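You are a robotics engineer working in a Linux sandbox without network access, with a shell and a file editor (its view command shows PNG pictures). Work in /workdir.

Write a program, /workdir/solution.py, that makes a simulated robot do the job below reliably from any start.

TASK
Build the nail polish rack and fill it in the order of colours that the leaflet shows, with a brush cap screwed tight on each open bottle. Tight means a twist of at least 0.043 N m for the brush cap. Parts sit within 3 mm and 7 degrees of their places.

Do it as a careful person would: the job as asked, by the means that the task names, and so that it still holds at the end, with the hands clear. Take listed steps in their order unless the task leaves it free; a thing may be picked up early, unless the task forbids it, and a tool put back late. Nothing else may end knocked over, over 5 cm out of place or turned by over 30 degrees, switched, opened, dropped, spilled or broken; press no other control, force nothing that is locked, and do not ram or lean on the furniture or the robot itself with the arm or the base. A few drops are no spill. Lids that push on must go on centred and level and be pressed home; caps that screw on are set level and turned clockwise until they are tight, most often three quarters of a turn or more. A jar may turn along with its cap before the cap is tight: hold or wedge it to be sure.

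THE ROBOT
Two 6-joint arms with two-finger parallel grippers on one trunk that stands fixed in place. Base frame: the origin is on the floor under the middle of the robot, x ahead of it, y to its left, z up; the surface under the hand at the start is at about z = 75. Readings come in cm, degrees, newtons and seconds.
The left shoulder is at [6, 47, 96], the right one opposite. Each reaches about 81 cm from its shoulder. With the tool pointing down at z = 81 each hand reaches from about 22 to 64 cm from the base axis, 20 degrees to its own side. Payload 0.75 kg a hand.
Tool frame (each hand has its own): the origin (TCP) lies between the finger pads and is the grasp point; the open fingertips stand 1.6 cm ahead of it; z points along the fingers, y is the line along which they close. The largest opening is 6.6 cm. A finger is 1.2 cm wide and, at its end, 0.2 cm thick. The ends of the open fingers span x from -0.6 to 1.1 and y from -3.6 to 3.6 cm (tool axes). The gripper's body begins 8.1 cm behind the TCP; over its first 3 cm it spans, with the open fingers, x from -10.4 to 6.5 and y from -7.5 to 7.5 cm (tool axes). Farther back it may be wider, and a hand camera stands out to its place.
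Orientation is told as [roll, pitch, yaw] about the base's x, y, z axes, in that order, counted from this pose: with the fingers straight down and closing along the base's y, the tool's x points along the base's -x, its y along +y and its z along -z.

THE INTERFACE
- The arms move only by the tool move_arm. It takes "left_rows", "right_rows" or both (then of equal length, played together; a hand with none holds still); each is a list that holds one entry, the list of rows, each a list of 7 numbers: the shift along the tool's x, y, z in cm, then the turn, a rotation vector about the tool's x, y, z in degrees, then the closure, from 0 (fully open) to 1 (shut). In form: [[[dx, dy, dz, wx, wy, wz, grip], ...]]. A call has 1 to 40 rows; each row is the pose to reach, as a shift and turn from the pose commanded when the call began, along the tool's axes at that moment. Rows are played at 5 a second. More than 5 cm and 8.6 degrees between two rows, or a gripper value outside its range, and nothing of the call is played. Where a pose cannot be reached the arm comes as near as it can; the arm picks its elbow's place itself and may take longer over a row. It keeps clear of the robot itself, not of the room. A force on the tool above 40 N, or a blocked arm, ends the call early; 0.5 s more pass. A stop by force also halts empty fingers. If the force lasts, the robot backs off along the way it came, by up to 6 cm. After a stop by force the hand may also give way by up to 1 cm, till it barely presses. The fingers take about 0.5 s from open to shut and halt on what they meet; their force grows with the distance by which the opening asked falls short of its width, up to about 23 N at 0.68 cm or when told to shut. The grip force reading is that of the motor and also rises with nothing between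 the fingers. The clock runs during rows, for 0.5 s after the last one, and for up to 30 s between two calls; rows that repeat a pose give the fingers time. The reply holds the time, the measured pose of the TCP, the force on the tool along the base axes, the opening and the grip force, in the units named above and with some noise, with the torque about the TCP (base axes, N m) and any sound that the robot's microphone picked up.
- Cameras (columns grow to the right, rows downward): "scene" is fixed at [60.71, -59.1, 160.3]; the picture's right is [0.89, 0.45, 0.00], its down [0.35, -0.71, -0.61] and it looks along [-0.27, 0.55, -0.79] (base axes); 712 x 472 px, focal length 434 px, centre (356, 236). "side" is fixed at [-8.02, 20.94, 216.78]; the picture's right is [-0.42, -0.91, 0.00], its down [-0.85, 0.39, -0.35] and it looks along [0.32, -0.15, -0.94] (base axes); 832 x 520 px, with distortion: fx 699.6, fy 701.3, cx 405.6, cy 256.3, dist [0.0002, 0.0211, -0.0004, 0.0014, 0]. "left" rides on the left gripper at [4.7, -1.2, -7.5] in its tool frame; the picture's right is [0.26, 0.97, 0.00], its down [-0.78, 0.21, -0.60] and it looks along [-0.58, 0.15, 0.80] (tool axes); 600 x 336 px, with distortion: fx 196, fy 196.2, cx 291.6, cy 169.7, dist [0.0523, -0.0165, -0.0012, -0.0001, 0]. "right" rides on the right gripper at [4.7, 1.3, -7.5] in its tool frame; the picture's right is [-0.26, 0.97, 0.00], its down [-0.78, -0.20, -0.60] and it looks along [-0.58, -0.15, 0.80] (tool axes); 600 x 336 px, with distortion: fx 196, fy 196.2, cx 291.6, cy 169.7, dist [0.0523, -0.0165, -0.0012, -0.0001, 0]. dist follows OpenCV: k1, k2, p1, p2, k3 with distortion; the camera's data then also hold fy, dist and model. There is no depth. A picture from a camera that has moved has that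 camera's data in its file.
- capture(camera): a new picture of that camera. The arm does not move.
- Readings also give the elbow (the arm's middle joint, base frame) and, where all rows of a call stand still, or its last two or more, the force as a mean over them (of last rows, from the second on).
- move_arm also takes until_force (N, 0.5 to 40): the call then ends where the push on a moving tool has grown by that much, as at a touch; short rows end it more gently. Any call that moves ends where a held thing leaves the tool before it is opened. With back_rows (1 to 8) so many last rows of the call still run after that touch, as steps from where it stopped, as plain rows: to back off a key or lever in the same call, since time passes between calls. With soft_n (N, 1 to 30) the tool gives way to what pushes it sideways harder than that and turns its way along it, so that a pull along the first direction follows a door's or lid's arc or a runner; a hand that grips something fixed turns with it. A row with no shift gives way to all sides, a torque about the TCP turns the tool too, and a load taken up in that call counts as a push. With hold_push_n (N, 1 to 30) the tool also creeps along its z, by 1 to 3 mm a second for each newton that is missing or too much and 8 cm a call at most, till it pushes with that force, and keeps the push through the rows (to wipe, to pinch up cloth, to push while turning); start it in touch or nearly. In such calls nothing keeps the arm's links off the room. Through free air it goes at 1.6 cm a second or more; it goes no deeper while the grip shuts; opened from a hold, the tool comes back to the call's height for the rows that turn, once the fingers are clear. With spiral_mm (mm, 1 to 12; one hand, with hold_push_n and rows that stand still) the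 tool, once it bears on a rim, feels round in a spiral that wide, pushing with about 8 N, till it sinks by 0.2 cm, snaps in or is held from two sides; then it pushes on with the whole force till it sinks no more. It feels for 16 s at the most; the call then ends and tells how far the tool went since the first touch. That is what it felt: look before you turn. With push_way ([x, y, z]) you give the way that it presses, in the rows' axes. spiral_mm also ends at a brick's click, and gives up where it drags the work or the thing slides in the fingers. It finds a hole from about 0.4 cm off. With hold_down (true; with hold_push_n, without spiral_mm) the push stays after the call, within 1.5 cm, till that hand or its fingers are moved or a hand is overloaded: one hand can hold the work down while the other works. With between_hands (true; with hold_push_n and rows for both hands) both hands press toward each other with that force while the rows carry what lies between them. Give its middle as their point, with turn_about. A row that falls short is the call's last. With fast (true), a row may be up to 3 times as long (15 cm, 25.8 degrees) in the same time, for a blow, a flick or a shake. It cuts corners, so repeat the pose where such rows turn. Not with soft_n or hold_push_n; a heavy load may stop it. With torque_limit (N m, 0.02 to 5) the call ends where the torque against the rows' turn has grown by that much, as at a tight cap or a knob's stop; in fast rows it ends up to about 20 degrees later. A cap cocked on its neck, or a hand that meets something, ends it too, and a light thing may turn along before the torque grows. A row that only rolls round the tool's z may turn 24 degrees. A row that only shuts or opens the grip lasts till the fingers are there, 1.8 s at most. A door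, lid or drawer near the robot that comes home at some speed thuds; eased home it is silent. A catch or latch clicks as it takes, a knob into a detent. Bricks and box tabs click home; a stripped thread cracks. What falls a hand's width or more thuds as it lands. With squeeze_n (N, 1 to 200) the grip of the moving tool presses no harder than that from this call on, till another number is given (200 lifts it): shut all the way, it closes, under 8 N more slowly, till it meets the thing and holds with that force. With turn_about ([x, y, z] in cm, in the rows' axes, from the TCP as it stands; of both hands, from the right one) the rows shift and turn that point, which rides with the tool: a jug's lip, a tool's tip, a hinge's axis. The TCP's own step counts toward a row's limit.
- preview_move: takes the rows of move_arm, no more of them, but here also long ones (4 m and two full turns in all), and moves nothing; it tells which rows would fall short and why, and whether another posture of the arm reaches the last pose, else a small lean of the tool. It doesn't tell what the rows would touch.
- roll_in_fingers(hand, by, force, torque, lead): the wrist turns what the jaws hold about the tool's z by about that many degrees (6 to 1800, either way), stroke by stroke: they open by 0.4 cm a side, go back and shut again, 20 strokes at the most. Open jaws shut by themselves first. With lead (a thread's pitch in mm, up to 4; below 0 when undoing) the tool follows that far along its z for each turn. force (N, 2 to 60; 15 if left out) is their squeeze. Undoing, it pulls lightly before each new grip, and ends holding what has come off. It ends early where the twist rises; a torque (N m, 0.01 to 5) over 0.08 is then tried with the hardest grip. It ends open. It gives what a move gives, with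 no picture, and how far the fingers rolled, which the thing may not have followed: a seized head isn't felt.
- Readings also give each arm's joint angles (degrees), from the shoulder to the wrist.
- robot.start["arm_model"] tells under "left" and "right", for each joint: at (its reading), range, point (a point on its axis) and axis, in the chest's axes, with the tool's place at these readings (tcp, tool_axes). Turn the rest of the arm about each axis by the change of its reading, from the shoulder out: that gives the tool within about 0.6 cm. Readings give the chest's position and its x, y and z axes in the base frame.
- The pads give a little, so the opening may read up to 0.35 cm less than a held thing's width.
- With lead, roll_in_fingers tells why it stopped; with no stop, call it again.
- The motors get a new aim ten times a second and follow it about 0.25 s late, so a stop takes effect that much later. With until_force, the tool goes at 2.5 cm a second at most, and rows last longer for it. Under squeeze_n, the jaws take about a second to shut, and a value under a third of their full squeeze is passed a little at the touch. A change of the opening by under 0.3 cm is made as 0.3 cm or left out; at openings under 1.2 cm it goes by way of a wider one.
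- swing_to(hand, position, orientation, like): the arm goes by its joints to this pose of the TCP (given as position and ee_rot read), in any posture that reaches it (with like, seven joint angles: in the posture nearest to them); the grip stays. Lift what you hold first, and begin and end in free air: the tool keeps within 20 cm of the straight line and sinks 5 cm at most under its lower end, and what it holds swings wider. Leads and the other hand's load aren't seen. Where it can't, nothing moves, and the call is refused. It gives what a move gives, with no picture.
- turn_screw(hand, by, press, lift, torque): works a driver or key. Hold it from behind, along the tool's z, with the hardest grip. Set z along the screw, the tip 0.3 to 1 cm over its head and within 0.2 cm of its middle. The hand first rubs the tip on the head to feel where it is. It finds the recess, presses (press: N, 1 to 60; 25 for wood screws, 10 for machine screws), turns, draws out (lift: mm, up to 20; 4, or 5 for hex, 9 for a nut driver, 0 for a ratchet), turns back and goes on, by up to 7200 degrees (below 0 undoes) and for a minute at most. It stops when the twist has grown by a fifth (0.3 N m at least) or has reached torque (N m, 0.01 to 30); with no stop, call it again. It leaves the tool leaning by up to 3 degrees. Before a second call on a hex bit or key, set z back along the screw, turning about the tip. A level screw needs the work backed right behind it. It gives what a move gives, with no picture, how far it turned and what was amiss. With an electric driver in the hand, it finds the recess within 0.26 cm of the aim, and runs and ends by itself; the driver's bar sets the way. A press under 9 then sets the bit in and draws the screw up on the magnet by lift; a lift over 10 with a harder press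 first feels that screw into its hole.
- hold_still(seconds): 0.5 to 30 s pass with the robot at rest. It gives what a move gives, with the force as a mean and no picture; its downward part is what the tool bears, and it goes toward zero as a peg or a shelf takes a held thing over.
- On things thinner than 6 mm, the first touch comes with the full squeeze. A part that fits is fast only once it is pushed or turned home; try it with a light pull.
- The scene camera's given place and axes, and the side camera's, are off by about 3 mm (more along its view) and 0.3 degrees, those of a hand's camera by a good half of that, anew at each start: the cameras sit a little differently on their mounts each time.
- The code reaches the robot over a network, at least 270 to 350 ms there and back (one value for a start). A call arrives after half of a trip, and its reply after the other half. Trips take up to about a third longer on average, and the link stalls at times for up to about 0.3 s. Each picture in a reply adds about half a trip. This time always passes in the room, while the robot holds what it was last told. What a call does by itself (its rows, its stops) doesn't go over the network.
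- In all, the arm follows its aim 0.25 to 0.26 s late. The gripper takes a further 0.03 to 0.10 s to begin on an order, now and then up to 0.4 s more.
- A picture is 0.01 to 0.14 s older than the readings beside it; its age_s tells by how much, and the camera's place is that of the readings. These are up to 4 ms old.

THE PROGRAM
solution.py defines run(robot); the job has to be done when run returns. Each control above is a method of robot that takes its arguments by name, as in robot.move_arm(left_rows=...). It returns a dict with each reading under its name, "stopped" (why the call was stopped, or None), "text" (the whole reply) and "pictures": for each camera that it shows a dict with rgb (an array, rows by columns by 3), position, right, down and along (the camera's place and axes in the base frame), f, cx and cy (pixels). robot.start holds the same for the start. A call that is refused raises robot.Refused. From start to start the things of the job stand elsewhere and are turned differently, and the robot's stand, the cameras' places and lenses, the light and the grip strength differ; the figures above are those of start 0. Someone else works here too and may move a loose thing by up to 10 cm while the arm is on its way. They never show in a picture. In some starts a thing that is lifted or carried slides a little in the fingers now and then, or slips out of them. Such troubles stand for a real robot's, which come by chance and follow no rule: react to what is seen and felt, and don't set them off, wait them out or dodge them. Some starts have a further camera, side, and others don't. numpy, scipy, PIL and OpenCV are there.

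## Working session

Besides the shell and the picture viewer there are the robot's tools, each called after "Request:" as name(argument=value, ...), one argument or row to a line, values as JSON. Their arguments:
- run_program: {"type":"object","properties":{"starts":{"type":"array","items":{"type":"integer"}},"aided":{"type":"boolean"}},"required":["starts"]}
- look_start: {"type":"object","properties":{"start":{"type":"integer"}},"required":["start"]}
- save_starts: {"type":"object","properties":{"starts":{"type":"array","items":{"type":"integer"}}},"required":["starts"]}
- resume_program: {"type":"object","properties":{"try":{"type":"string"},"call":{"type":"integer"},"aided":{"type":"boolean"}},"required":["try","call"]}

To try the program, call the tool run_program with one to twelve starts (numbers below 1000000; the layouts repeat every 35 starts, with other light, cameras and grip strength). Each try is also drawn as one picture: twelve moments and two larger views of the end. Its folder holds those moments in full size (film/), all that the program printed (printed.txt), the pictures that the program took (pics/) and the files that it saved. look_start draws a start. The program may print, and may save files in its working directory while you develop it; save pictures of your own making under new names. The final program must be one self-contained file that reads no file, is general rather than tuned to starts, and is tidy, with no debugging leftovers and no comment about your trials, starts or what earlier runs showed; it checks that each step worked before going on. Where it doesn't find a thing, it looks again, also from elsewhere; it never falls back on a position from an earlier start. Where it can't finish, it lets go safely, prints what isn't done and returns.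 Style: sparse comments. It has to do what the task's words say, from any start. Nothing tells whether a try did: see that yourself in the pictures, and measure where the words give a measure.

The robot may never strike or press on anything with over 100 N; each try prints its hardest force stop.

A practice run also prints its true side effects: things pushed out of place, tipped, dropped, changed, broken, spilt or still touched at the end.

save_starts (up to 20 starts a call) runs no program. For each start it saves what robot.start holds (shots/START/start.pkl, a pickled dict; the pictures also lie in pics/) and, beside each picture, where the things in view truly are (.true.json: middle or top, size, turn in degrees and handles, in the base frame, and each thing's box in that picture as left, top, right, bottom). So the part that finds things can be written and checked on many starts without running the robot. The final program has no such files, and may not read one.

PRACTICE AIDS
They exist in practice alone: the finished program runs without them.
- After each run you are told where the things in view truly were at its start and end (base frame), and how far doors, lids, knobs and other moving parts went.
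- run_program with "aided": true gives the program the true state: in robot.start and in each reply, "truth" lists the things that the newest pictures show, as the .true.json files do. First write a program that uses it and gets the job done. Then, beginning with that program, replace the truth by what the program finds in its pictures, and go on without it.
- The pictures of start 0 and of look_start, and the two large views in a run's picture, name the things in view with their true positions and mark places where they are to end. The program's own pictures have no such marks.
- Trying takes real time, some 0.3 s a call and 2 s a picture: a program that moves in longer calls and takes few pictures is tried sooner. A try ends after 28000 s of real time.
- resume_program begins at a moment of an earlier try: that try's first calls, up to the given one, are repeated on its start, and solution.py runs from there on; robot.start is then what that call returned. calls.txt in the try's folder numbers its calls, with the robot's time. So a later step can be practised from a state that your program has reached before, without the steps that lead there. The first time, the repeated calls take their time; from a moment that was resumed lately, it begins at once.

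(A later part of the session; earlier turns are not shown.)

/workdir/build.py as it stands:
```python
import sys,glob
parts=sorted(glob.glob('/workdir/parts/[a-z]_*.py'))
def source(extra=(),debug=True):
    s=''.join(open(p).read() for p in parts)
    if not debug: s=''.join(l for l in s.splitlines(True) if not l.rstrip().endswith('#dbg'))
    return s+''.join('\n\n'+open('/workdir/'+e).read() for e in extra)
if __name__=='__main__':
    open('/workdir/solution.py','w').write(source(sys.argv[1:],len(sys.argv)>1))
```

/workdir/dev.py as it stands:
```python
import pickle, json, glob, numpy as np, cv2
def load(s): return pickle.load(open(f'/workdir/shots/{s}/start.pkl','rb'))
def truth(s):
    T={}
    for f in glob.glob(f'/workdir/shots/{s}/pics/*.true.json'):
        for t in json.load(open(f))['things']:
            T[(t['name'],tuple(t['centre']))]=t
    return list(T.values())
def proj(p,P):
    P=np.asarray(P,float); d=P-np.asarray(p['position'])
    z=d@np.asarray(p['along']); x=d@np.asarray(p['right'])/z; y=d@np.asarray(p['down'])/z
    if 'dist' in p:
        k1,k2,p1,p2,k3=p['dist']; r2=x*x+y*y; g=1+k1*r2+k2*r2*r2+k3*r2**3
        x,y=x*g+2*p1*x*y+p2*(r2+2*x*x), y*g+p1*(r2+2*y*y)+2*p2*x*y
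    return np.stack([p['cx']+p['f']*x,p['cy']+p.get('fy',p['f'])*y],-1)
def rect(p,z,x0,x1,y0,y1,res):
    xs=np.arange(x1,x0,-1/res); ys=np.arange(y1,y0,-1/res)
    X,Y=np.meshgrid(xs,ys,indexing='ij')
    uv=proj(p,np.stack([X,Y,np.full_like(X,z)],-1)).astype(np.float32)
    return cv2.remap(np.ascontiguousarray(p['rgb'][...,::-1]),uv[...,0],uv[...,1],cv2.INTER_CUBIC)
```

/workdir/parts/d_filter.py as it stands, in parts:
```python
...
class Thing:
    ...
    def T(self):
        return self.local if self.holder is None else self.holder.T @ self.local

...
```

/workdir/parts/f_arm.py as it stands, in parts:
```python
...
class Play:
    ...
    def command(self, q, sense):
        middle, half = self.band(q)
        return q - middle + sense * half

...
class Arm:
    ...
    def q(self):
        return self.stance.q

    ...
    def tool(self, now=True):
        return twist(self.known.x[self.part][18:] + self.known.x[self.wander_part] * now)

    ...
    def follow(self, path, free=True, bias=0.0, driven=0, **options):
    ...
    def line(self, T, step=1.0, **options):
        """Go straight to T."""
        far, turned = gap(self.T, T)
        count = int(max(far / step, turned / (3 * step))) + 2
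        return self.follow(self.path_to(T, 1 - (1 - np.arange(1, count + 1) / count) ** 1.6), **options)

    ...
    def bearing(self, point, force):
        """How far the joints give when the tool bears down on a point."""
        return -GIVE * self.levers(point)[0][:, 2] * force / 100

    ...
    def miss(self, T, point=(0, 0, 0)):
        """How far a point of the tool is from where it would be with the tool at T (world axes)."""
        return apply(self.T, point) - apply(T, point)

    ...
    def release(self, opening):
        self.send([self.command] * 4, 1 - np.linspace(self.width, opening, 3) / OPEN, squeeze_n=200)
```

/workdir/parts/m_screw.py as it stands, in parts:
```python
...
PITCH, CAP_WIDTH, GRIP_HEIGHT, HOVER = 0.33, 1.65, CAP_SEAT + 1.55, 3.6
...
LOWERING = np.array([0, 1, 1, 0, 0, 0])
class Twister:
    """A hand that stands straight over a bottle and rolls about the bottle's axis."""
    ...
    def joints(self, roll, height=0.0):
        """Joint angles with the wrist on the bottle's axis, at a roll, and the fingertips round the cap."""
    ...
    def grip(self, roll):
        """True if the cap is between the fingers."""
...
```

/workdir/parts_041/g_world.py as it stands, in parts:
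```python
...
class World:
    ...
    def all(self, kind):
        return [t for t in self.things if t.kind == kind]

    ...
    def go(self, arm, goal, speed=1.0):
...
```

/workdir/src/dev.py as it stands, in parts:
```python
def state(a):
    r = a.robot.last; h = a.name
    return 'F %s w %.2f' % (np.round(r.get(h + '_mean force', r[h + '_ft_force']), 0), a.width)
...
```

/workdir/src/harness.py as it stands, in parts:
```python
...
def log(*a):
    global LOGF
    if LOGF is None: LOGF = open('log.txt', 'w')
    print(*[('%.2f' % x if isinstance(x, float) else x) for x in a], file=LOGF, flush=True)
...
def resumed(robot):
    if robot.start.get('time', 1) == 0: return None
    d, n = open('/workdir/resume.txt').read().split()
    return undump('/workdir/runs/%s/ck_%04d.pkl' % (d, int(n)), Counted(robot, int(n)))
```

View /workdir/runs/044_start23/film.png

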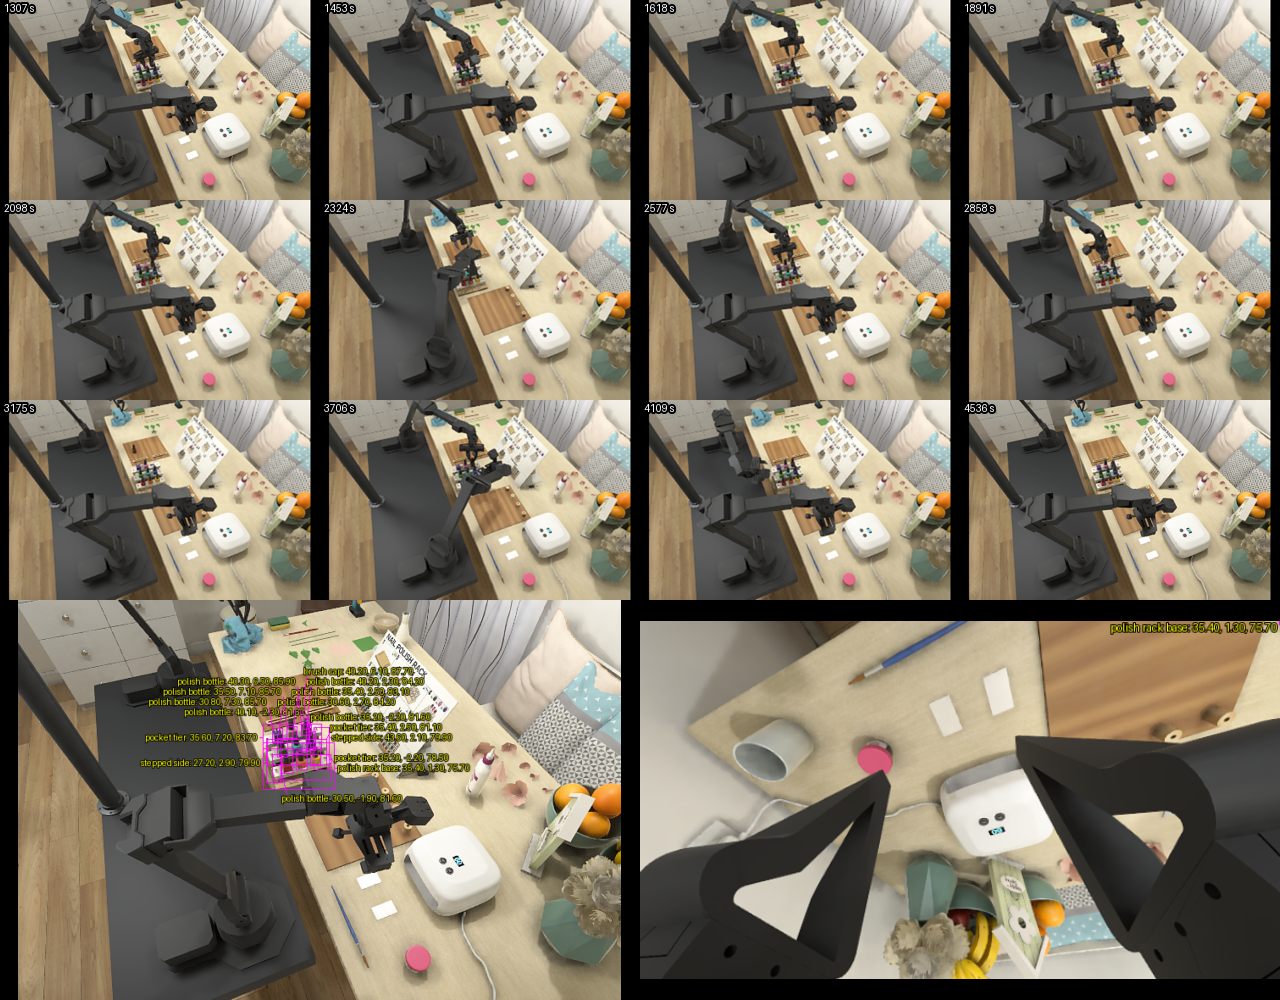

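```bash
cd /workdir; tail -3 runs/044_start23/log.txt | cut -c1-200; grep "== ck" runs/044_start23/log.txt | tail -2; ls -la --time-style=full-iso runs/044_start23/ck_0603.pkl runs/044_start23/ck_1063.pkl runs/044_start23/film.png; sed -n 1,60p parts/c_gripper.py; grep -n "CAP" parts/b_shapes.py; tail -3 runs/044_start23/calls.txt
```

```text
      pink bottle b2.3 n131 s0.53 x2 
inspected []
DONE ['the brown bottle is not in its place', 'the purple bottle has no tight cap', 'the brown bottle has no tight cap'] 4536.10
== ck 1819 trouble t=4474 cpu=169
== ck 1829 trouble t=4498 cpu=171
-rw-r--r-- 1 agent agent 2172976 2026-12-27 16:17:52.793231648 +0000 runs/044_start23/ck_0603.pkl
-rw-r--r-- 1 agent agent 2171925 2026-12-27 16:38:22.976075303 +0000 runs/044_start23/ck_1063.pkl
-rw-r--r-- 1 agent agent 1637088 1970-01-01 00:00:00.000000000 +0000 runs/044_start23/film.png


# ---------------------------------------------------------------- gripper

OPEN, TIP, PAD_X = 6.6, 1.65, 0.3
# Cross-sections of a finger: z, its two x limits, and how far its inner and outer face stand off the gap.
FINGER = np.array([[TIP, -0.2, 0.85, 0.0, 0.2], [-1.5, -1.25, 1.5, 0.2, 1.45], [-3.4, -1.9, 1.9, 0.35, 2.3],
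                   [-4.6, -2.3, 2.6, 0.4, 2.7], [-6.5, -2.6, 2.7, 0.4, 3.0]])
FINGER_LINES = np.array([[[0.85, 0.03, TIP], [1.48, 1.43, -1.5]], [[-0.17, 0.01, TIP], [-1.22, 0.28, -1.5]]])
HAND_SOLIDS = np.array([solid(both(2.6), both(7.5), (-9.6, -6.5)), solid((3.4, 6.4), both(2.6), (-10.5, -6.4)),
                        solid((-10.5, -2.6), both(2.7), (-13.2, -8.1)), solid(both(3.4), both(3.8), (-15, -9.6)),
                        solid(both(3.0), both(3.0), (-23, -15))])
HAND_SKIN = np.vstack([skin_of(s, 1.7) for s in HAND_SOLIDS])


def finger_section(z):
    return np.array([np.interp(-z, -FINGER[:, 0], FINGER[:, k]) for k in range(1, 5)])


def finger_skin():
    points = []
    for z in (TIP, 1.3, 0.9, 0.4, -0.2, -0.8, -1.5, -2.1, -2.7, -3.4, -4, -4.6, -5.5, -6.5):
        x0, x1, y0, y1 = finger_section(z)
        xs = np.linspace(x0, x1, 2 + int((x1 - x0) / 0.9))
        points += [(x, y, z) for x in xs for y in (y0, y1)]
        points += [(x, (y0 + y1) / 2, z) for x in (x0, x1) if y1 - y0 > 1]
    return np.array(points)


FINGER_SKIN = finger_skin()


def both_fingers(points, width):
    one = points + EY * width / 2
    return np.vstack([one, one * (1, -1, 1)])


def gripper_skin(width):
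    return np.vstack([both_fingers(FINGER_SKIN, width), HAND_SKIN])


def gripper_solids(width):
    solids = list(HAND_SOLIDS)
    cuts = (TIP, 0.7, -0.4, -1.6, -3.0, -6.5)
    for front, back in zip(cuts, cuts[1:]):
        x0, x1, _, y = finger_section(back)
        solids += [solid((x0, x1), (s * width / 2, s * (width / 2 + y)), (back, front)) for s in (-1, 1)]
    return np.array(solids)


def finger_edges():
    """The outlines by which a hand's camera finds its own open fingers."""
    edges = []
    for s in (-1, 1):
        outer, inner = (FINGER_LINES + EY * OPEN / 2) * (1, s, 1)
        edges += [edge(a, b, out, out, 0.12, outline=DARKER)
                  for a, b, out in ((*outer, s * EY), (*inner, -s * EY - EX), (outer[0], inner[0], UP))]
    return np.vstack(edges)
12:CAP_RADIUS, CAP_TOP_RADIUS, CAP_LENGTH, BRUSH_TIP, CAP_SEAT = 0.9, 0.78, 3.4, -2.4, 3.7
128:    top, looks = z + CAP_LENGTH, dict(outline=DARKER, paint=2)
129:    wall = uprights(0, 0, (z, top), 0.16, radius=(CAP_RADIUS, CAP_TOP_RADIUS), **looks)
130:    return [rod(CAP_RADIUS, (z, top))], [wall, ring(CAP_TOP_RADIUS, top, 18, **looks), ring(CAP_RADIUS, z, 18, -1, **looks)]
147:        more, others = cap_parts(CAP_SEAT)
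170:BASE, TIER, SIDE, CAP = base_shape(), tier_shape(), side_shape(), cap_shape()
1839 4529.7 s move_arm
1840 4530.1 s capture
1841 4536.1 s move_arm
```

```bash
cd /workdir; cat > src/x2.py <<'EOF'
def tq(a):
    r = a.robot.last; h = a.name
    return 'tz %.3f e5 %.2f' % (r[h + '_wrist_torque'][2], a.command[5] - a.q[5])
def step(hand, by, pace=7.5, bear=2, driven=LOWERING, **o):
    arm, start = hand.arm, hand.arm.q[5]
    height = arm.miss(hand.tool(start))[2]
    rolls = np.linspace(start, start + by, int(abs(by) / pace) + 2)[1:]
    path = [hand.joints(r, height - PITCH * (r - start) / 360) for r in rolls]
    reply = arm.follow(path, False, arm.bearing(arm.T[:3, 3], bear), driven, **o)
    log('  step', by, o, 'rolled %.1f' % (arm.q[5] - start), 'at %.0f' % arm.q[5], 'STOP' * bool(reply['stopped']), tq(arm), arm.miss(hand.tool(arm.q[5])), state(arm))
def off(hand):
    arm = hand.arm
    arm.release(3.4); arm.line(hand.tool(arm.q[5], HOVER), 0.7)
def run(robot):
    global JOB, SCREW_SQUEEZE
    JOB = job = resumed(robot); W = job.world
    for t in W.things:
        for k, v in (('mirages', []), ('turned', 0.0), ('tight', True)): t.__dict__.setdefault(k, v)
    b = next(t for t in W.all('bottle') if t.colour == 'teal'); hand = Twister(W, b); arm = hand.arm
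    W.go(arm, hand.joints(-146, HOVER))
    try:
        hand.grip(-146); log(tq(arm))
        for _ in range(4): step(hand, 73, torque_limit=0.045)
        off(hand); hand.grip(-146); log(tq(arm))
        step(hand, 80, torque_limit=0.045)
        for _ in range(5): step(hand, 20, torque_limit=0.045)
        off(hand)
        for sq, at in ((20, -100), (200, 0), (15, 60), (10, -40)):
            SCREW_SQUEEZE = sq; log('squeeze', sq); hand.grip(at); log(tq(arm), arm.robot.last['left_grasp_force'])
            step(hand, 12); step(hand, 12); step(hand, -15); step(hand, -25)
            step(hand, 70, torque_limit=0.045); step(hand, 40, torque_limit=0.045); step(hand, -30); step(hand, 60, torque_limit=0.07)
            off(hand)
    except Failed as e:
        log(traceback.format_exc())
EOF
python3 build.py src/harness.py src/dev.py src/x2.py
```

```text
(no output)
```

Request:
resume_program(
  try="041_start23",
  call=603,
)

```text
start 23: the program ran to its end; ended at 1540 s after 96 calls; force stops 0; side effects: none; picture: runs/045_start23/film.png
truly, at the start (base frame, cm): polish rack base middle [42.1, 7.0, 75.7], turned -3.0 degrees; stepped side middle [36.9, 24.5, 80.1], turned -90.0 degrees; stepped side middle [52.1, 24.5, 80.1], turned -90.0 degrees; pocket tier middle [35.0, 39.5, 76.4], turned -90.0 degrees; pocket tier middle [41.5, 45.8, 76.4], turned -96.0 degrees; pocket tier middle [54.7, 43.0, 76.4], turned -142.0 degrees; polish bottle middle [49.6, -11.0, 79.1], turned -75.0 degrees; polish bottle middle [44.6, -12.4, 79.1], turned 176.0 degrees; polish bottle middle [42.7, -19.5, 79.1], turned 156.0 degrees; polish bottle middle [65.1, -23.9, 76.3], turned 166.0 degrees; polish bottle middle [32.4, -31.5, 78.0],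 turned 25.0 degrees; polish bottle middle [31.6, -43.0, 76.3], turned -26.0 degrees; polish bottle middle [26.5, -25.2, 76.3], turned -81.0 degrees; polish bottle middle [39.7, -13.1, 78.0], turned -43.0 degrees; polish bottle middle [34.3, -11.6, 78.0], turned -21.0 degrees; brush cap middle [59.2, -7.6, 75.9], turned 142.0 degrees
truly, at the end (base frame, cm): polish rack base middle [33.3, 3.0, 75.7], turned -2.0 degrees; stepped side middle [41.5, 4.0, 79.9], turned -2.0 degrees; stepped side middle [25.1, 4.5, 79.9], turned -2.0 degrees; pocket tier middle [33.3, 4.3, 81.1], turned 178.0 degrees; pocket tier middle [33.2, -0.5, 78.5], turned -2.0 degrees; pocket tier middle [33.4, 8.9, 83.7], turned -2.0 degrees; polish bottle middle [28.4, -0.4, 81.6], turned 88.0 degrees; polish bottle middle [33.2, -0.5, 81.6], turned 180.0 degrees; polish bottle middle [38.0, -0.7, 81.6], turned -1.0 degrees; polish bottle middle [28.5, 4.3, 84.2], turned 88.0 degrees; polish bottle middle [32.8, 4.7, 83.6], turned 180.0 degrees; polish bottle middle [38.1, 4.1, 84.2], turned 178.0 degrees; polish bottle middle [28.6, 9.0, 85.7], turned 88.0 degrees; polish bottle middle [33.4, 8.9, 85.7], turned 88.0 degrees; polish bottle middle [38.2, 8.7, 85.7], turned 89.0 degrees; brush cap middle [59.2, -7.6, 75.9], turned 142.0 degrees
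```

```bash
cd /workdir; ./lg 045_start23 "twister|step|squeeze|^tz|crack|sound|Error|Failed|Lost" | cut -c1-200
```

```text
twister [.08 .08 .05] 4.18 F [3. -4. 5.] w 4.18
tz .020 e5 .03
 step 73 {'torque_limit': .045} rolled 72.6 at -74 tz .000 e5 .59 [-.03 .16 -.23] F [-5. 9. 6.] w 1.73
 step 73 {'torque_limit': .045} rolled 72.6 at -1 tz .080 e5 .56 [-.04 .17 -.38] F [. . 8.] w 1.73
 step 73 {'torque_limit': .045} rolled 72.7 at 72 tz .090 e5 .53 [-.19 .23 -.45] F [4. -3. 10.] w 1.73
 step 73 {'torque_limit': .045} rolled 72.9 at 145 tz .080 e5 .28 [-.15 .3 -.59] F [1. -3. 11.] w 1.73
twister [-.11 -. -.12] 4.22 F [. . 3.] w 4.22
tz -.010 e5 .24
 step 80 {'torque_limit': .045} rolled 79.7 at -67 tz .040 e5 .48 [-.16 .17 -.48] F [-1. 1. 9.] w 1.70
 step 20 {'torque_limit': .045} rolled 19.4 at -47 tz .090 e5 .76 [-.11 .15 -.56] F [-3. 4. 7.] w 1.70
 step 20 {'torque_limit': .045} rolled 19.3 at -28 tz .150 e5 .93 [-.13 .2 -.58] F [-2. 4. 9.] w 1.70
 step 20 {'torque_limit': .045} rolled 19.1 at -9 tz .140 e5 1.11 [-.1 .25 -.71] F [-4. 8. 6.] w 1.73
 step 20 {'torque_limit': .045} rolled 19.4 at 11 tz .160 e5 .77 [-.1 .33 -.85] F [-3. 7. 7.] w 1.70
 step 20 {'torque_limit': .045} rolled 19.8 at 30 tz .070 e5 .36 [-.06 .36 -1.06] F [5. -3. 12.] w 1.73
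squeeze 20
twister [-.07 .02 .11] 4.18 F [2. -4. 4.] w 4.18
tz -.020 e5 -.00 18.90
 step 12 {} rolled 11.4 at -89 tz .120 e5 .84 [-.07 .14 -.09] F [2. -3. 8.] w 1.63
 step 12 {} rolled 10.5 at -78 tz .270 e5 1.67 [-.09 .22 -.08] F [-3. 5. 7.] w 1.60
 step -15 {} rolled -14.4 at -92 tz -.060 e5 -.78 [-.1 .26 -.11] F [-3. 5. 8.] w 1.60
 step -25 {} rolled -24.7 at -117 tz -.040 e5 -.54 [-.05 .25 -.09] F [-3. 6. 8.] w 1.60
 step 70 {'torque_limit': .045} rolled 69.2 at -48 tz .230 e5 1.03 [-.06 .24 -.17] F [-3. 6. 7.] w 1.60
 step 40 {'torque_limit': .045} rolled 39.5 at -8 tz .180 e5 .70 [-.02 .2 -.31] F [1. -1. 10.] w 1.67
 step -30 {} rolled -29.7 at -38 tz -.030 e5 -.53 [-.12 .24 -.28] F [-1. 3. 8.] w 1.67
 step 60 {'torque_limit': .07} rolled 59.0 at 21 tz .220 e5 1.16 [-.03 .45 -.38] F [-4. 8. 8.] w 1.67
squeeze 200
twister [.01 .04 .05] 4.25 F [3. -3. 5.] w 4.25
tz .010 e5 .04 19.70
 step 12 {} rolled 11.2 at 11 tz .240 e5 .97 [.09 .1 -.17] F [4. -7. 10.] w 1.60
 step 12 {} rolled 10.9 at 22 tz .190 e5 1.30 [.04 .15 -.22] F [6. -8. 9.] w 1.67
 step -15 {} rolled -14.5 at 8 tz -.120 e5 -.70 [.01 .13 -.23] F [10. -13. 15.] w 1.63
 step -25 {} rolled -24.6 at -17 tz .010 e5 -.57 [.01 .12 -.22] F [8. -12. 14.] w 1.63
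 step 70 {'torque_limit': .045} rolled 68.9 at 52 tz .200 e5 1.33 [-.01 .26 -.33] F [1. . 6.] w 1.67
 step 40 {'torque_limit': .045} rolled 39.1 at 91 tz .140 e5 1.10 [.22 .41 -.38] F [3. -2. 11.] w 1.63
 step -30 {} rolled -29.4 at 61 tz -.060 e5 -.75 [.18 .48 -.38] F [-. 4. 12.] w 1.63
 step 60 {'torque_limit': .07} rolled 59.0 at 121 tz .180 e5 1.15 [.22 .29 -.31] F [3. -3. 11.] w 1.53
squeeze 15
twister [.03 .03 .11] 4.22 F [2. -4. 4.] w 4.22
tz .000 e5 .00 14.80
 step 12 {} rolled 10.9 at 71 tz .180 e5 1.27 [.03 .2 -.23] F [1. -1. 7.] w 1.63
 step 12 {} rolled 11.2 at 82 tz .150 e5 1.00 [.07 .21 -.29] F [3. -4. 7.] w 1.67
 step -15 {} rolled -14.4 at 68 tz -.110 e5 -.75 [-.03 .24 -.37] F [6. -6. 12.] w 1.67
 step -25 {} rolled -24.6 at 43 tz -.020 e5 -.56 [-.06 .27 -.37] F [1. 1. 11.] w 1.67
 step 70 {'torque_limit': .045} rolled 69.1 at 112 tz .200 e5 1.06 [.14 .27 -.35] F [1. 1. 10.] w 1.67
 step 40 {'torque_limit': .045} rolled 39.2 at 151 tz .220 e5 .96 [.03 .05 -.3 ] F [5. -6. 11.] w 1.56
 step -30 {} rolled -29.8 at 121 tz -.040 e5 -.43 [.13 .3 -.28] F [11. -13. 14.] w 1.53
 step 60 {'torque_limit': .07} rolled 5.0 at 126 STOP tz .030 e5 .00 [.21 .32 -.6 ] F [-2. 4. -2.] w .00
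squeeze 10
twister [-.03 -. -. ] 4.15 F [3. -4. 5.] w 4.15
tz .000 e5 -.19 9.60
 step 12 {} rolled 12.2 at -28 STOP tz .030 e5 .00 [.01 .06 -.49] F [-3. 5. -2.] w .00
 step 12 {} rolled 12.1 at -16 tz .030 e5 .09 [.07 .3 -.83] F [5. -4. 7.] w .00
 step -15 {} rolled -14.6 at -30 tz -.010 e5 -.54 [.2 .24 -.96] F [4. -4. 8.] w .00
 step -25 {} rolled -25.2 at -56 tz -.030 e5 -.02 [.24 .3 -1.07] F [3. . 8.] w .00
 step 70 {'torque_limit': .045} rolled 69.4 at 14 tz .130 e5 .81 [.34 .37 -.97] F [2. 2. 13.] w .00
 step 40 {'torque_limit': .045} rolled 39.7 at 54 tz .100 e5 .49 [.42 .42 -1.18] F [5. -1. 8.] w .00
 step -30 {} rolled -29.3 at 24 tz -.080 e5 -.84 [.36 .5 -1.41] F [6. -2. 9.] w .00
 step 60 {'torque_limit': .07} rolled 59.7 at 84 tz .060 e5 .50 [.54 .07 -1.46] F [. 4. 5.] w .00
```

```bash
cd /workdir; ./lg 044_start23 "twister|rolled|TROUBLE|== ck|LEG|sunk|END|inspected|pinned|missed" | cut -c1-170 | awk '/ck 1063/{f=1} f' | grep -v "^twister\|stroke t=" | head -120; cat parts/k_survey.py | sed -n 130,239p
```

```text
rolled 4.29 40.92 892.08 -.18 [.01 .05 -.29] F [. -2. 2.] w 1.63
rolled -20.05 57.48 969.61 -.11 [.01 .24 -.34] F [. -1. 1.] w 1.67
rolled -3.87 145.21 1118.69 -.30 [.09 -.15 -.31] F [-2. 3. 6.] w 1.33
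rolled -146.21 145.31 1410.21 -.05 [.04 -.15 -.39] F [5. -9. 10.] w 1.56
rolled -146.25 102.93 1659.38 -.10 [.15 .22 -.37] F [2. -1. 3.] w 1.63
rolled 41.75 80.25 1697.88 -.25 [-.1 .24 -.35] F [1. . 2.] w 1.67
TROUBLE the cap on the pink bottle does not tighten 1122
== ck 1122 trouble t=2654 cpu=32
rolled -146.16 14.80 1858.84 -.40 [-.19 .33 -.93] F [-4. 4. -.] w .00
TROUBLE the pink bottle has no cap where the fingers feel for it 1137
== ck 1137 trouble t=2698 cpu=33
LEG pink bottle left .91 .91 True w 1.70 tilts 12.66 .09 [.6 3.5 .53 2.9 ] [35.8 6.76 85.5 ] 12.66
sunk [.05 -.05 .11] .32 .11
END pink bottle [.03 -.05 .06] .16 
== ck 1169 carried pink bottle t=2762 cpu=35
rolled -146.02 -5.49 1999.37 -.18 [-.24 .06 -.34] F [4. -4. 3.] w 1.67
rolled -65.81 144.22 2209.40 -.00 [-.19 .26 -.72] F [-3. 4. -2.] w .00
TROUBLE the pink bottle has no cap where the fingers feel for it 1188
== ck 1188 trouble t=2817 cpu=35
LEG pink bottle left .30 .30 True w 2.70 tilts 9.43 7.49 [.6 4.5 .5 3.9] [35.17 7.25 85.49] 15.17
sunk [.06 -.11 .03] .51 .04
END pink bottle [-.01 -.13 -.07] .19 
== ck 1218 carried pink bottle t=2879 cpu=37
rolled -146.07 8.77 2364.24 -.25 [.17 .36 -.35] F [-4. 4. 2.] w 1.63
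rolled -53.11 143.63 2560.98 -.13 [-.09 .15 -.64] F [1. -1. 1.] w .00
TROUBLE the pink bottle has no cap where the fingers feel for it 1236
== ck 1236 trouble t=2936 cpu=37
LEG pink bottle left .24 .24 True w 2.70 tilts 8.25 7.47 [.6 4.5 .49 3.9 ] [35.18 7.19 85.18] 14.50
sunk [.04 .1 .01] 1.62 .06
END pink bottle [-.04 .03 -.06] .72 
== ck 1265 carried pink bottle t=2997 cpu=39
rolled -146.06 -138.66 2568.38 -.22 [.01 -.1 -.25] F [2. -4. 2.] w 1.67
== ck 1276 screwed t=3022 cpu=40
LEG brown bottle left .76 3.26 False w 2.70 tilts 12.10 7.50 [.15 3.5 .6 3.9 ] [40.56 5.83 85.46] 4.94
TROUBLE the brown bottle is not where it was 1279
== ck 1279 trouble t=3032 cpu=42
LEG brown bottle left .03 2.53 False w 2.70 tilts 1.20 .00 [.35 3.9 .6 3.9 ] [40.46 7.12 85.16] 1.20
sunk [.03 .02 -.08] 1.21 -.05
END brown bottle [.01 -.13 -.21] 1.15 
== ck 1309 carried brown bottle t=3102 cpu=54
TROUBLE the cap cannot be taken 1309
== ck 1309 trouble t=3102 cpu=57
TROUBLE the cap cannot be taken 1320
== ck 1320 trouble t=3133 cpu=62
TROUBLE the cap cannot be taken 1330
== ck 1330 trouble t=3167 cpu=68
TROUBLE the cap cannot be taken 1340
== ck 1340 trouble t=3200 cpu=73
TROUBLE the cap cannot be taken 1350
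== ck 1350 trouble t=3234 cpu=78
inspected []
LEG brown bottle left .10 .10 True w 2.70 tilts .81 .18 [.6 4.5 .46 3.9 ] [35.42 34.67 77.16] .81
sunk [-.15 .09 -.03] .58 -.01
END brown bottle [-.2 .13 -.08] 1.09 
== ck 1392 carried brown bottle t=3330 cpu=82
TROUBLE the cap cannot be taken 1392
== ck 1392 trouble t=3330 cpu=86
TROUBLE the cap cannot be taken 1401
== ck 1401 trouble t=3357 cpu=91
TROUBLE the cap cannot be taken 1411
== ck 1411 trouble t=3391 cpu=97
TROUBLE the cap cannot be taken 1421
== ck 1421 trouble t=3424 cpu=102
TROUBLE the cap cannot be taken 1431
== ck 1431 trouble t=3457 cpu=108
TROUBLE the cap cannot be taken 1441
== ck 1441 trouble t=3490 cpu=113
rolled -145.92 -2.36 2551.82 -.22 [-.09 .25 -.38] F [2. -2. 5.] w 1.63
rolled -63.41 44.25 2659.48 -.36 [-.01 .58 -1.11] F [-1. 1. .] w .00
TROUBLE the brown bottle has no cap where the fingers feel for it 1476
== ck 1476 trouble t=3587 cpu=115
LEG brown bottle left .35 .35 True w 2.70 tilts 10.30 7.49 [.27 3.9 .46 3.9 ] [40.41 6.34 85.44] 3.48
TROUBLE the brown bottle has moved 1484
== ck 1484 trouble t=3608 cpu=117
LEG brown bottle left .81 .81 True w 1.70 tilts 5.87 .22 [.6 3.5 .6 2.9] [40.82 5.29 85.23] 5.87
TROUBLE the brown bottle has moved 1494
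== ck 1494 trouble t=3632 cpu=118
LEG brown bottle left .83 .83 True w 1.70 tilts 9.91 .23 [.6 3.5 .6 2.9] [40.68 6.25 85.29] 9.91
sunk [-.03 .03 1.03] .83 1.03
sunk [-.04 .02 -.04] 1.13 -.00
END brown bottle [-.03 .04 -.06] 1.37 
== ck 1537 carried brown bottle t=3715 cpu=121
rolled -145.81 134.06 2939.35 -.13 [.1 .25 -.62] F [4. -2. 1.] w .00
TROUBLE the brown bottle has no cap where the fingers feel for it 1548
== ck 1548 trouble t=3753 cpu=121
LEG brown bottle left .15 .15 True w 2.70 tilts 6.97 7.48 [.48 4.5 .46 3.9 ] [40.23 6.96 85.06] 14.47
sunk [.16 .1 .01] 2.24 .06
END brown bottle [.17 .05 -.07] 2.10 
== ck 1575 carried brown bottle t=3806 cpu=123
rolled -145.86 107.84 3193.06 -.25 [-.05 .58 -1.13] F [-1. 3. 1.] w .00
TROUBLE the brown bottle has no cap where the fingers feel for it 1584
== ck 1584 trouble t=3835 cpu=123
rolled -146.25 17.52 3356.82 -.19 [-.03 .42 -.86] F [-4. 4. -2.] w .00
TROUBLE the brown bottle has no cap where the fingers feel for it 1600
== ck 1600 trouble t=3878 cpu=125
inspected []
LEG brown bottle left .24 .24 True w 2.70 tilts 6.92 7.47 [.35 3.9 .51 3.9 ] [40.55 6.38 85.38] 13.03
sunk [.03 .04 -.09] .47 -.08
END brown bottle [-.06 .05 -.1 ] .79 
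== ck 1637 carried brown bottle t=3960 cpu=128
TROUBLE the cap cannot be taken 1637
== ck 1637 trouble t=3960 cpu=132
TROUBLE the cap cannot be taken 1646
== ck 1646 trouble t=3990 cpu=138
TROUBLE the cap cannot be taken 1656
== ck 1656 trouble t=4023 cpu=143
TROUBLE the cap cannot be taken 1666
== ck 1666 trouble t=4056 cpu=149
TROUBLE the cap cannot be taken 1676
== ck 1676 trouble t=4091 cpu=155
TROUBLE the cap cannot be taken 1686
== ck 1686 trouble t=4124 cpu=161
rolled -145.98 19.07 3521.88 -.15 [-.03 .21 -.74] F [-3. 5. -1.] w .00
TROUBLE the brown bottle has no cap where the fingers feel for it 1708
== ck 1708 trouble t=4191 cpu=163
LEG brown bottle left .33 .33 True w 2.70 tilts 10.27 7.47 [.48 4.5 .51 3.9 ] [40.6 6.52 85.45] 15.95
sunk [-.01 -.14 -.21] .51 -.19
END brown bottle [-.01 -.08 -.25] 1.05 
== ck 1738 carried brown bottle t=4256 cpu=165
rolled -146.43 145.94 3814.25 -.45 [-.06 .14 -1.13] F [9. -13. 8.] w 1.09
        for share, lean in itertools.product((1, 0.75), (0.5, 0.8, 0.2, 1.2)):
            q = world.viewpoint(arm, solids, mark.at, distance, UP + lean * towards(arm, mark.at), roll * share)
            if q is not None:
                views.append(glance(world, arm, q))
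                if len(views) < 4:
                    world.find_fingers(arm, views[-1])
                break
    return views


def cover(world, arm, points, count, distance=25):
    """Pictures that between them show each of the points from several sides."""
    world.open_up(arm)
    points = points.reshape(-1, 3)
    solids, view = world.obstacles(arm), copy.copy(arm.look())
    view.arm, options = None, []
    for target, lean, roll in itertools.product(points[::len(points) // 30 + 1], (0, 0.5), range(0, 360, 45)):
        q = world.viewpoint(arm, solids, target, distance, UP + lean * towards(arm, target), roll)
        if q is not None:
            view.given = arm.pose_of(q) @ arm.eye
            seen, ray = apply(inv(view.given), points), unit(points - view.given[:3, 3])
            far = np.linalg.norm(seen, axis=1)
            good = view.shows(view.pixels(seen)) * (seen[:, 2] > 0.55 * far) * (distance / far) ** 2 * -ray[:, 2]
            options.append((q, good[:, None, None] * (np.eye(3) - ray[:, None] * ray[:, :, None])))
    known, chosen, views = np.tile(0.1 * np.eye(3), (len(points), 1, 1)), [], []
    for _ in range(min(count, len(options))):
        k = np.argmin([np.linalg.inv(known + more).trace(axis1=1, axis2=2).sum() for _, more in options])
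        q, more = options.pop(k)
        known += more
        chosen.append(q)
    while chosen:
        with contextlib.suppress(Failed):
            views.append(glance(world, arm, chosen.pop(np.argmin([np.abs(q - arm.q).max() for q in chosen]))))
    return views


def face_leaflet(world, arm, leaflet, asides):
    target, front = apply(leaflet.T, MAP_MIDDLE), leaflet.T[:3, 2]
    solids, views = world.obstacles(arm), []
    for aside in asides:
        for distance, rise, roll in itertools.product((17, 20, 24, 28), (0.3, 0.8, 1.5), (0, 180, 45, -45, 90, -90, 135, -135)):
            q = world.viewpoint(arm, solids, target, distance, front + rise * UP + aside * EY, roll, 2)
            if q is not None:
                views.append(glance(world, arm, q))
                break
    return views


def find_workplace(world):
    """Find the trays and the base from afar; if need be, with the arms swung aside and their cameras too."""
    left, right = (world.add('tray', TRAY[name], NOWHERE, ON_TABLE) for name in ('left', 'right'))
    base = world.add('base', BASE, NOWHERE, ON_TABLE)
    for swing in (0, 35, -35):
        for arm in world.arms.values():
            arm.sweep([world.raised(arm, arm.q, 6), PARKED[arm.name] + np.sign(SHOULDER[arm.name][1]) * swing * np.eye(6)[0]])
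        views = world.fixed_views() + [arm.look() for arm in world.arms.values() if swing]
        if find_tray(world, left, 1, views) and find_tray(world, right, -1, views):
            world.middle = (left.at + right.at) / 2
            if find_base(world, base, views, world.middle, 12):
                return base
    raise Failed('the base and the trays are not in sight')


def find_order(world, leaflet, views):
    left, right = world.arms.values()
    for arm, asides in ((right, (0.3, -0.3)), (right, (0, 0.6)), (left, (0, 0.3, 0.6))):
        views += face_leaflet(world, arm, leaflet, asides)
        world.settle(leaflet, [leaflet.T], LEAFLET_SPREAD, views, 0.3)
        order = read_leaflet(leaflet, views)
        if order:
            return order
    raise Failed('the leaflet cannot be read')


def survey(world):
    """Find everything, and learn from it where the hands truly are. Gives each colour's pocket."""
    left, right = world.arms.values()
    base, trays = find_workplace(world), world.all('tray')
    middle = world.middle
    world.unseen = [(shift(middle), np.array([solid((-25, 50), both(75), (0, 10))]))]
    leaflet = world.add('leaflet', LEAFLET, flat(middle[0] + 18.4, middle[1], TABLE + 0.4, -90) @ pose(rx(60)), LEAFLET_SPREAD)
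    parts = [world.expect(kind, shape, trays[0].at) for kind, shape in [('tier', TIER)] * 3 + [('side', SIDE)] * 2]

    views = learn_arm(world, left, base) + cover(world, left, patch(trays[0].at, (-18, 24), (-14, 16), 3), 5)
    for part in parts:
        find(world, part, views[-5:] if part.kind == 'tier' else views, trays[0].at, 20)
    learn_white(world, left, views)
    world.park(left)

    others, views = views, learn_arm(world, right, base)
    world.settle(leaflet, [leaflet.T], LEAFLET_SPREAD, others + views, 0.3)
    views += cover(world, right, patch(middle, (-21, 29), (-54, -2), 3), 12)
    learn_white(world, right, views)
    order = find_order(world, leaflet, views)
    world.edge = find_table_edge(world, others + views)
    find_dryer(world, views)
    heap = middle + HEAP
    bottles = [world.expect('bottle', BOTTLE[True], heap, colour) for colour in PAINTS]
    for bottle in bottles:
        find(world, bottle, views, heap, 32)
    for thing in parts + bottles:
        if thing.missing:
            seek(world, thing, 20)
    for cap in [world.expect('cap', CAP, heap) for bottle in bottles if bottle.shape is BOTTLE[False] and not bottle.missing]:
        if not find(world, cap, views, heap, 32):
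            seek(world, cap, 20)
    world.unseen = [(shift(middle), CLUTTER)]
    world.park(right)
    world.views = others, views  #dbg
    return order
```

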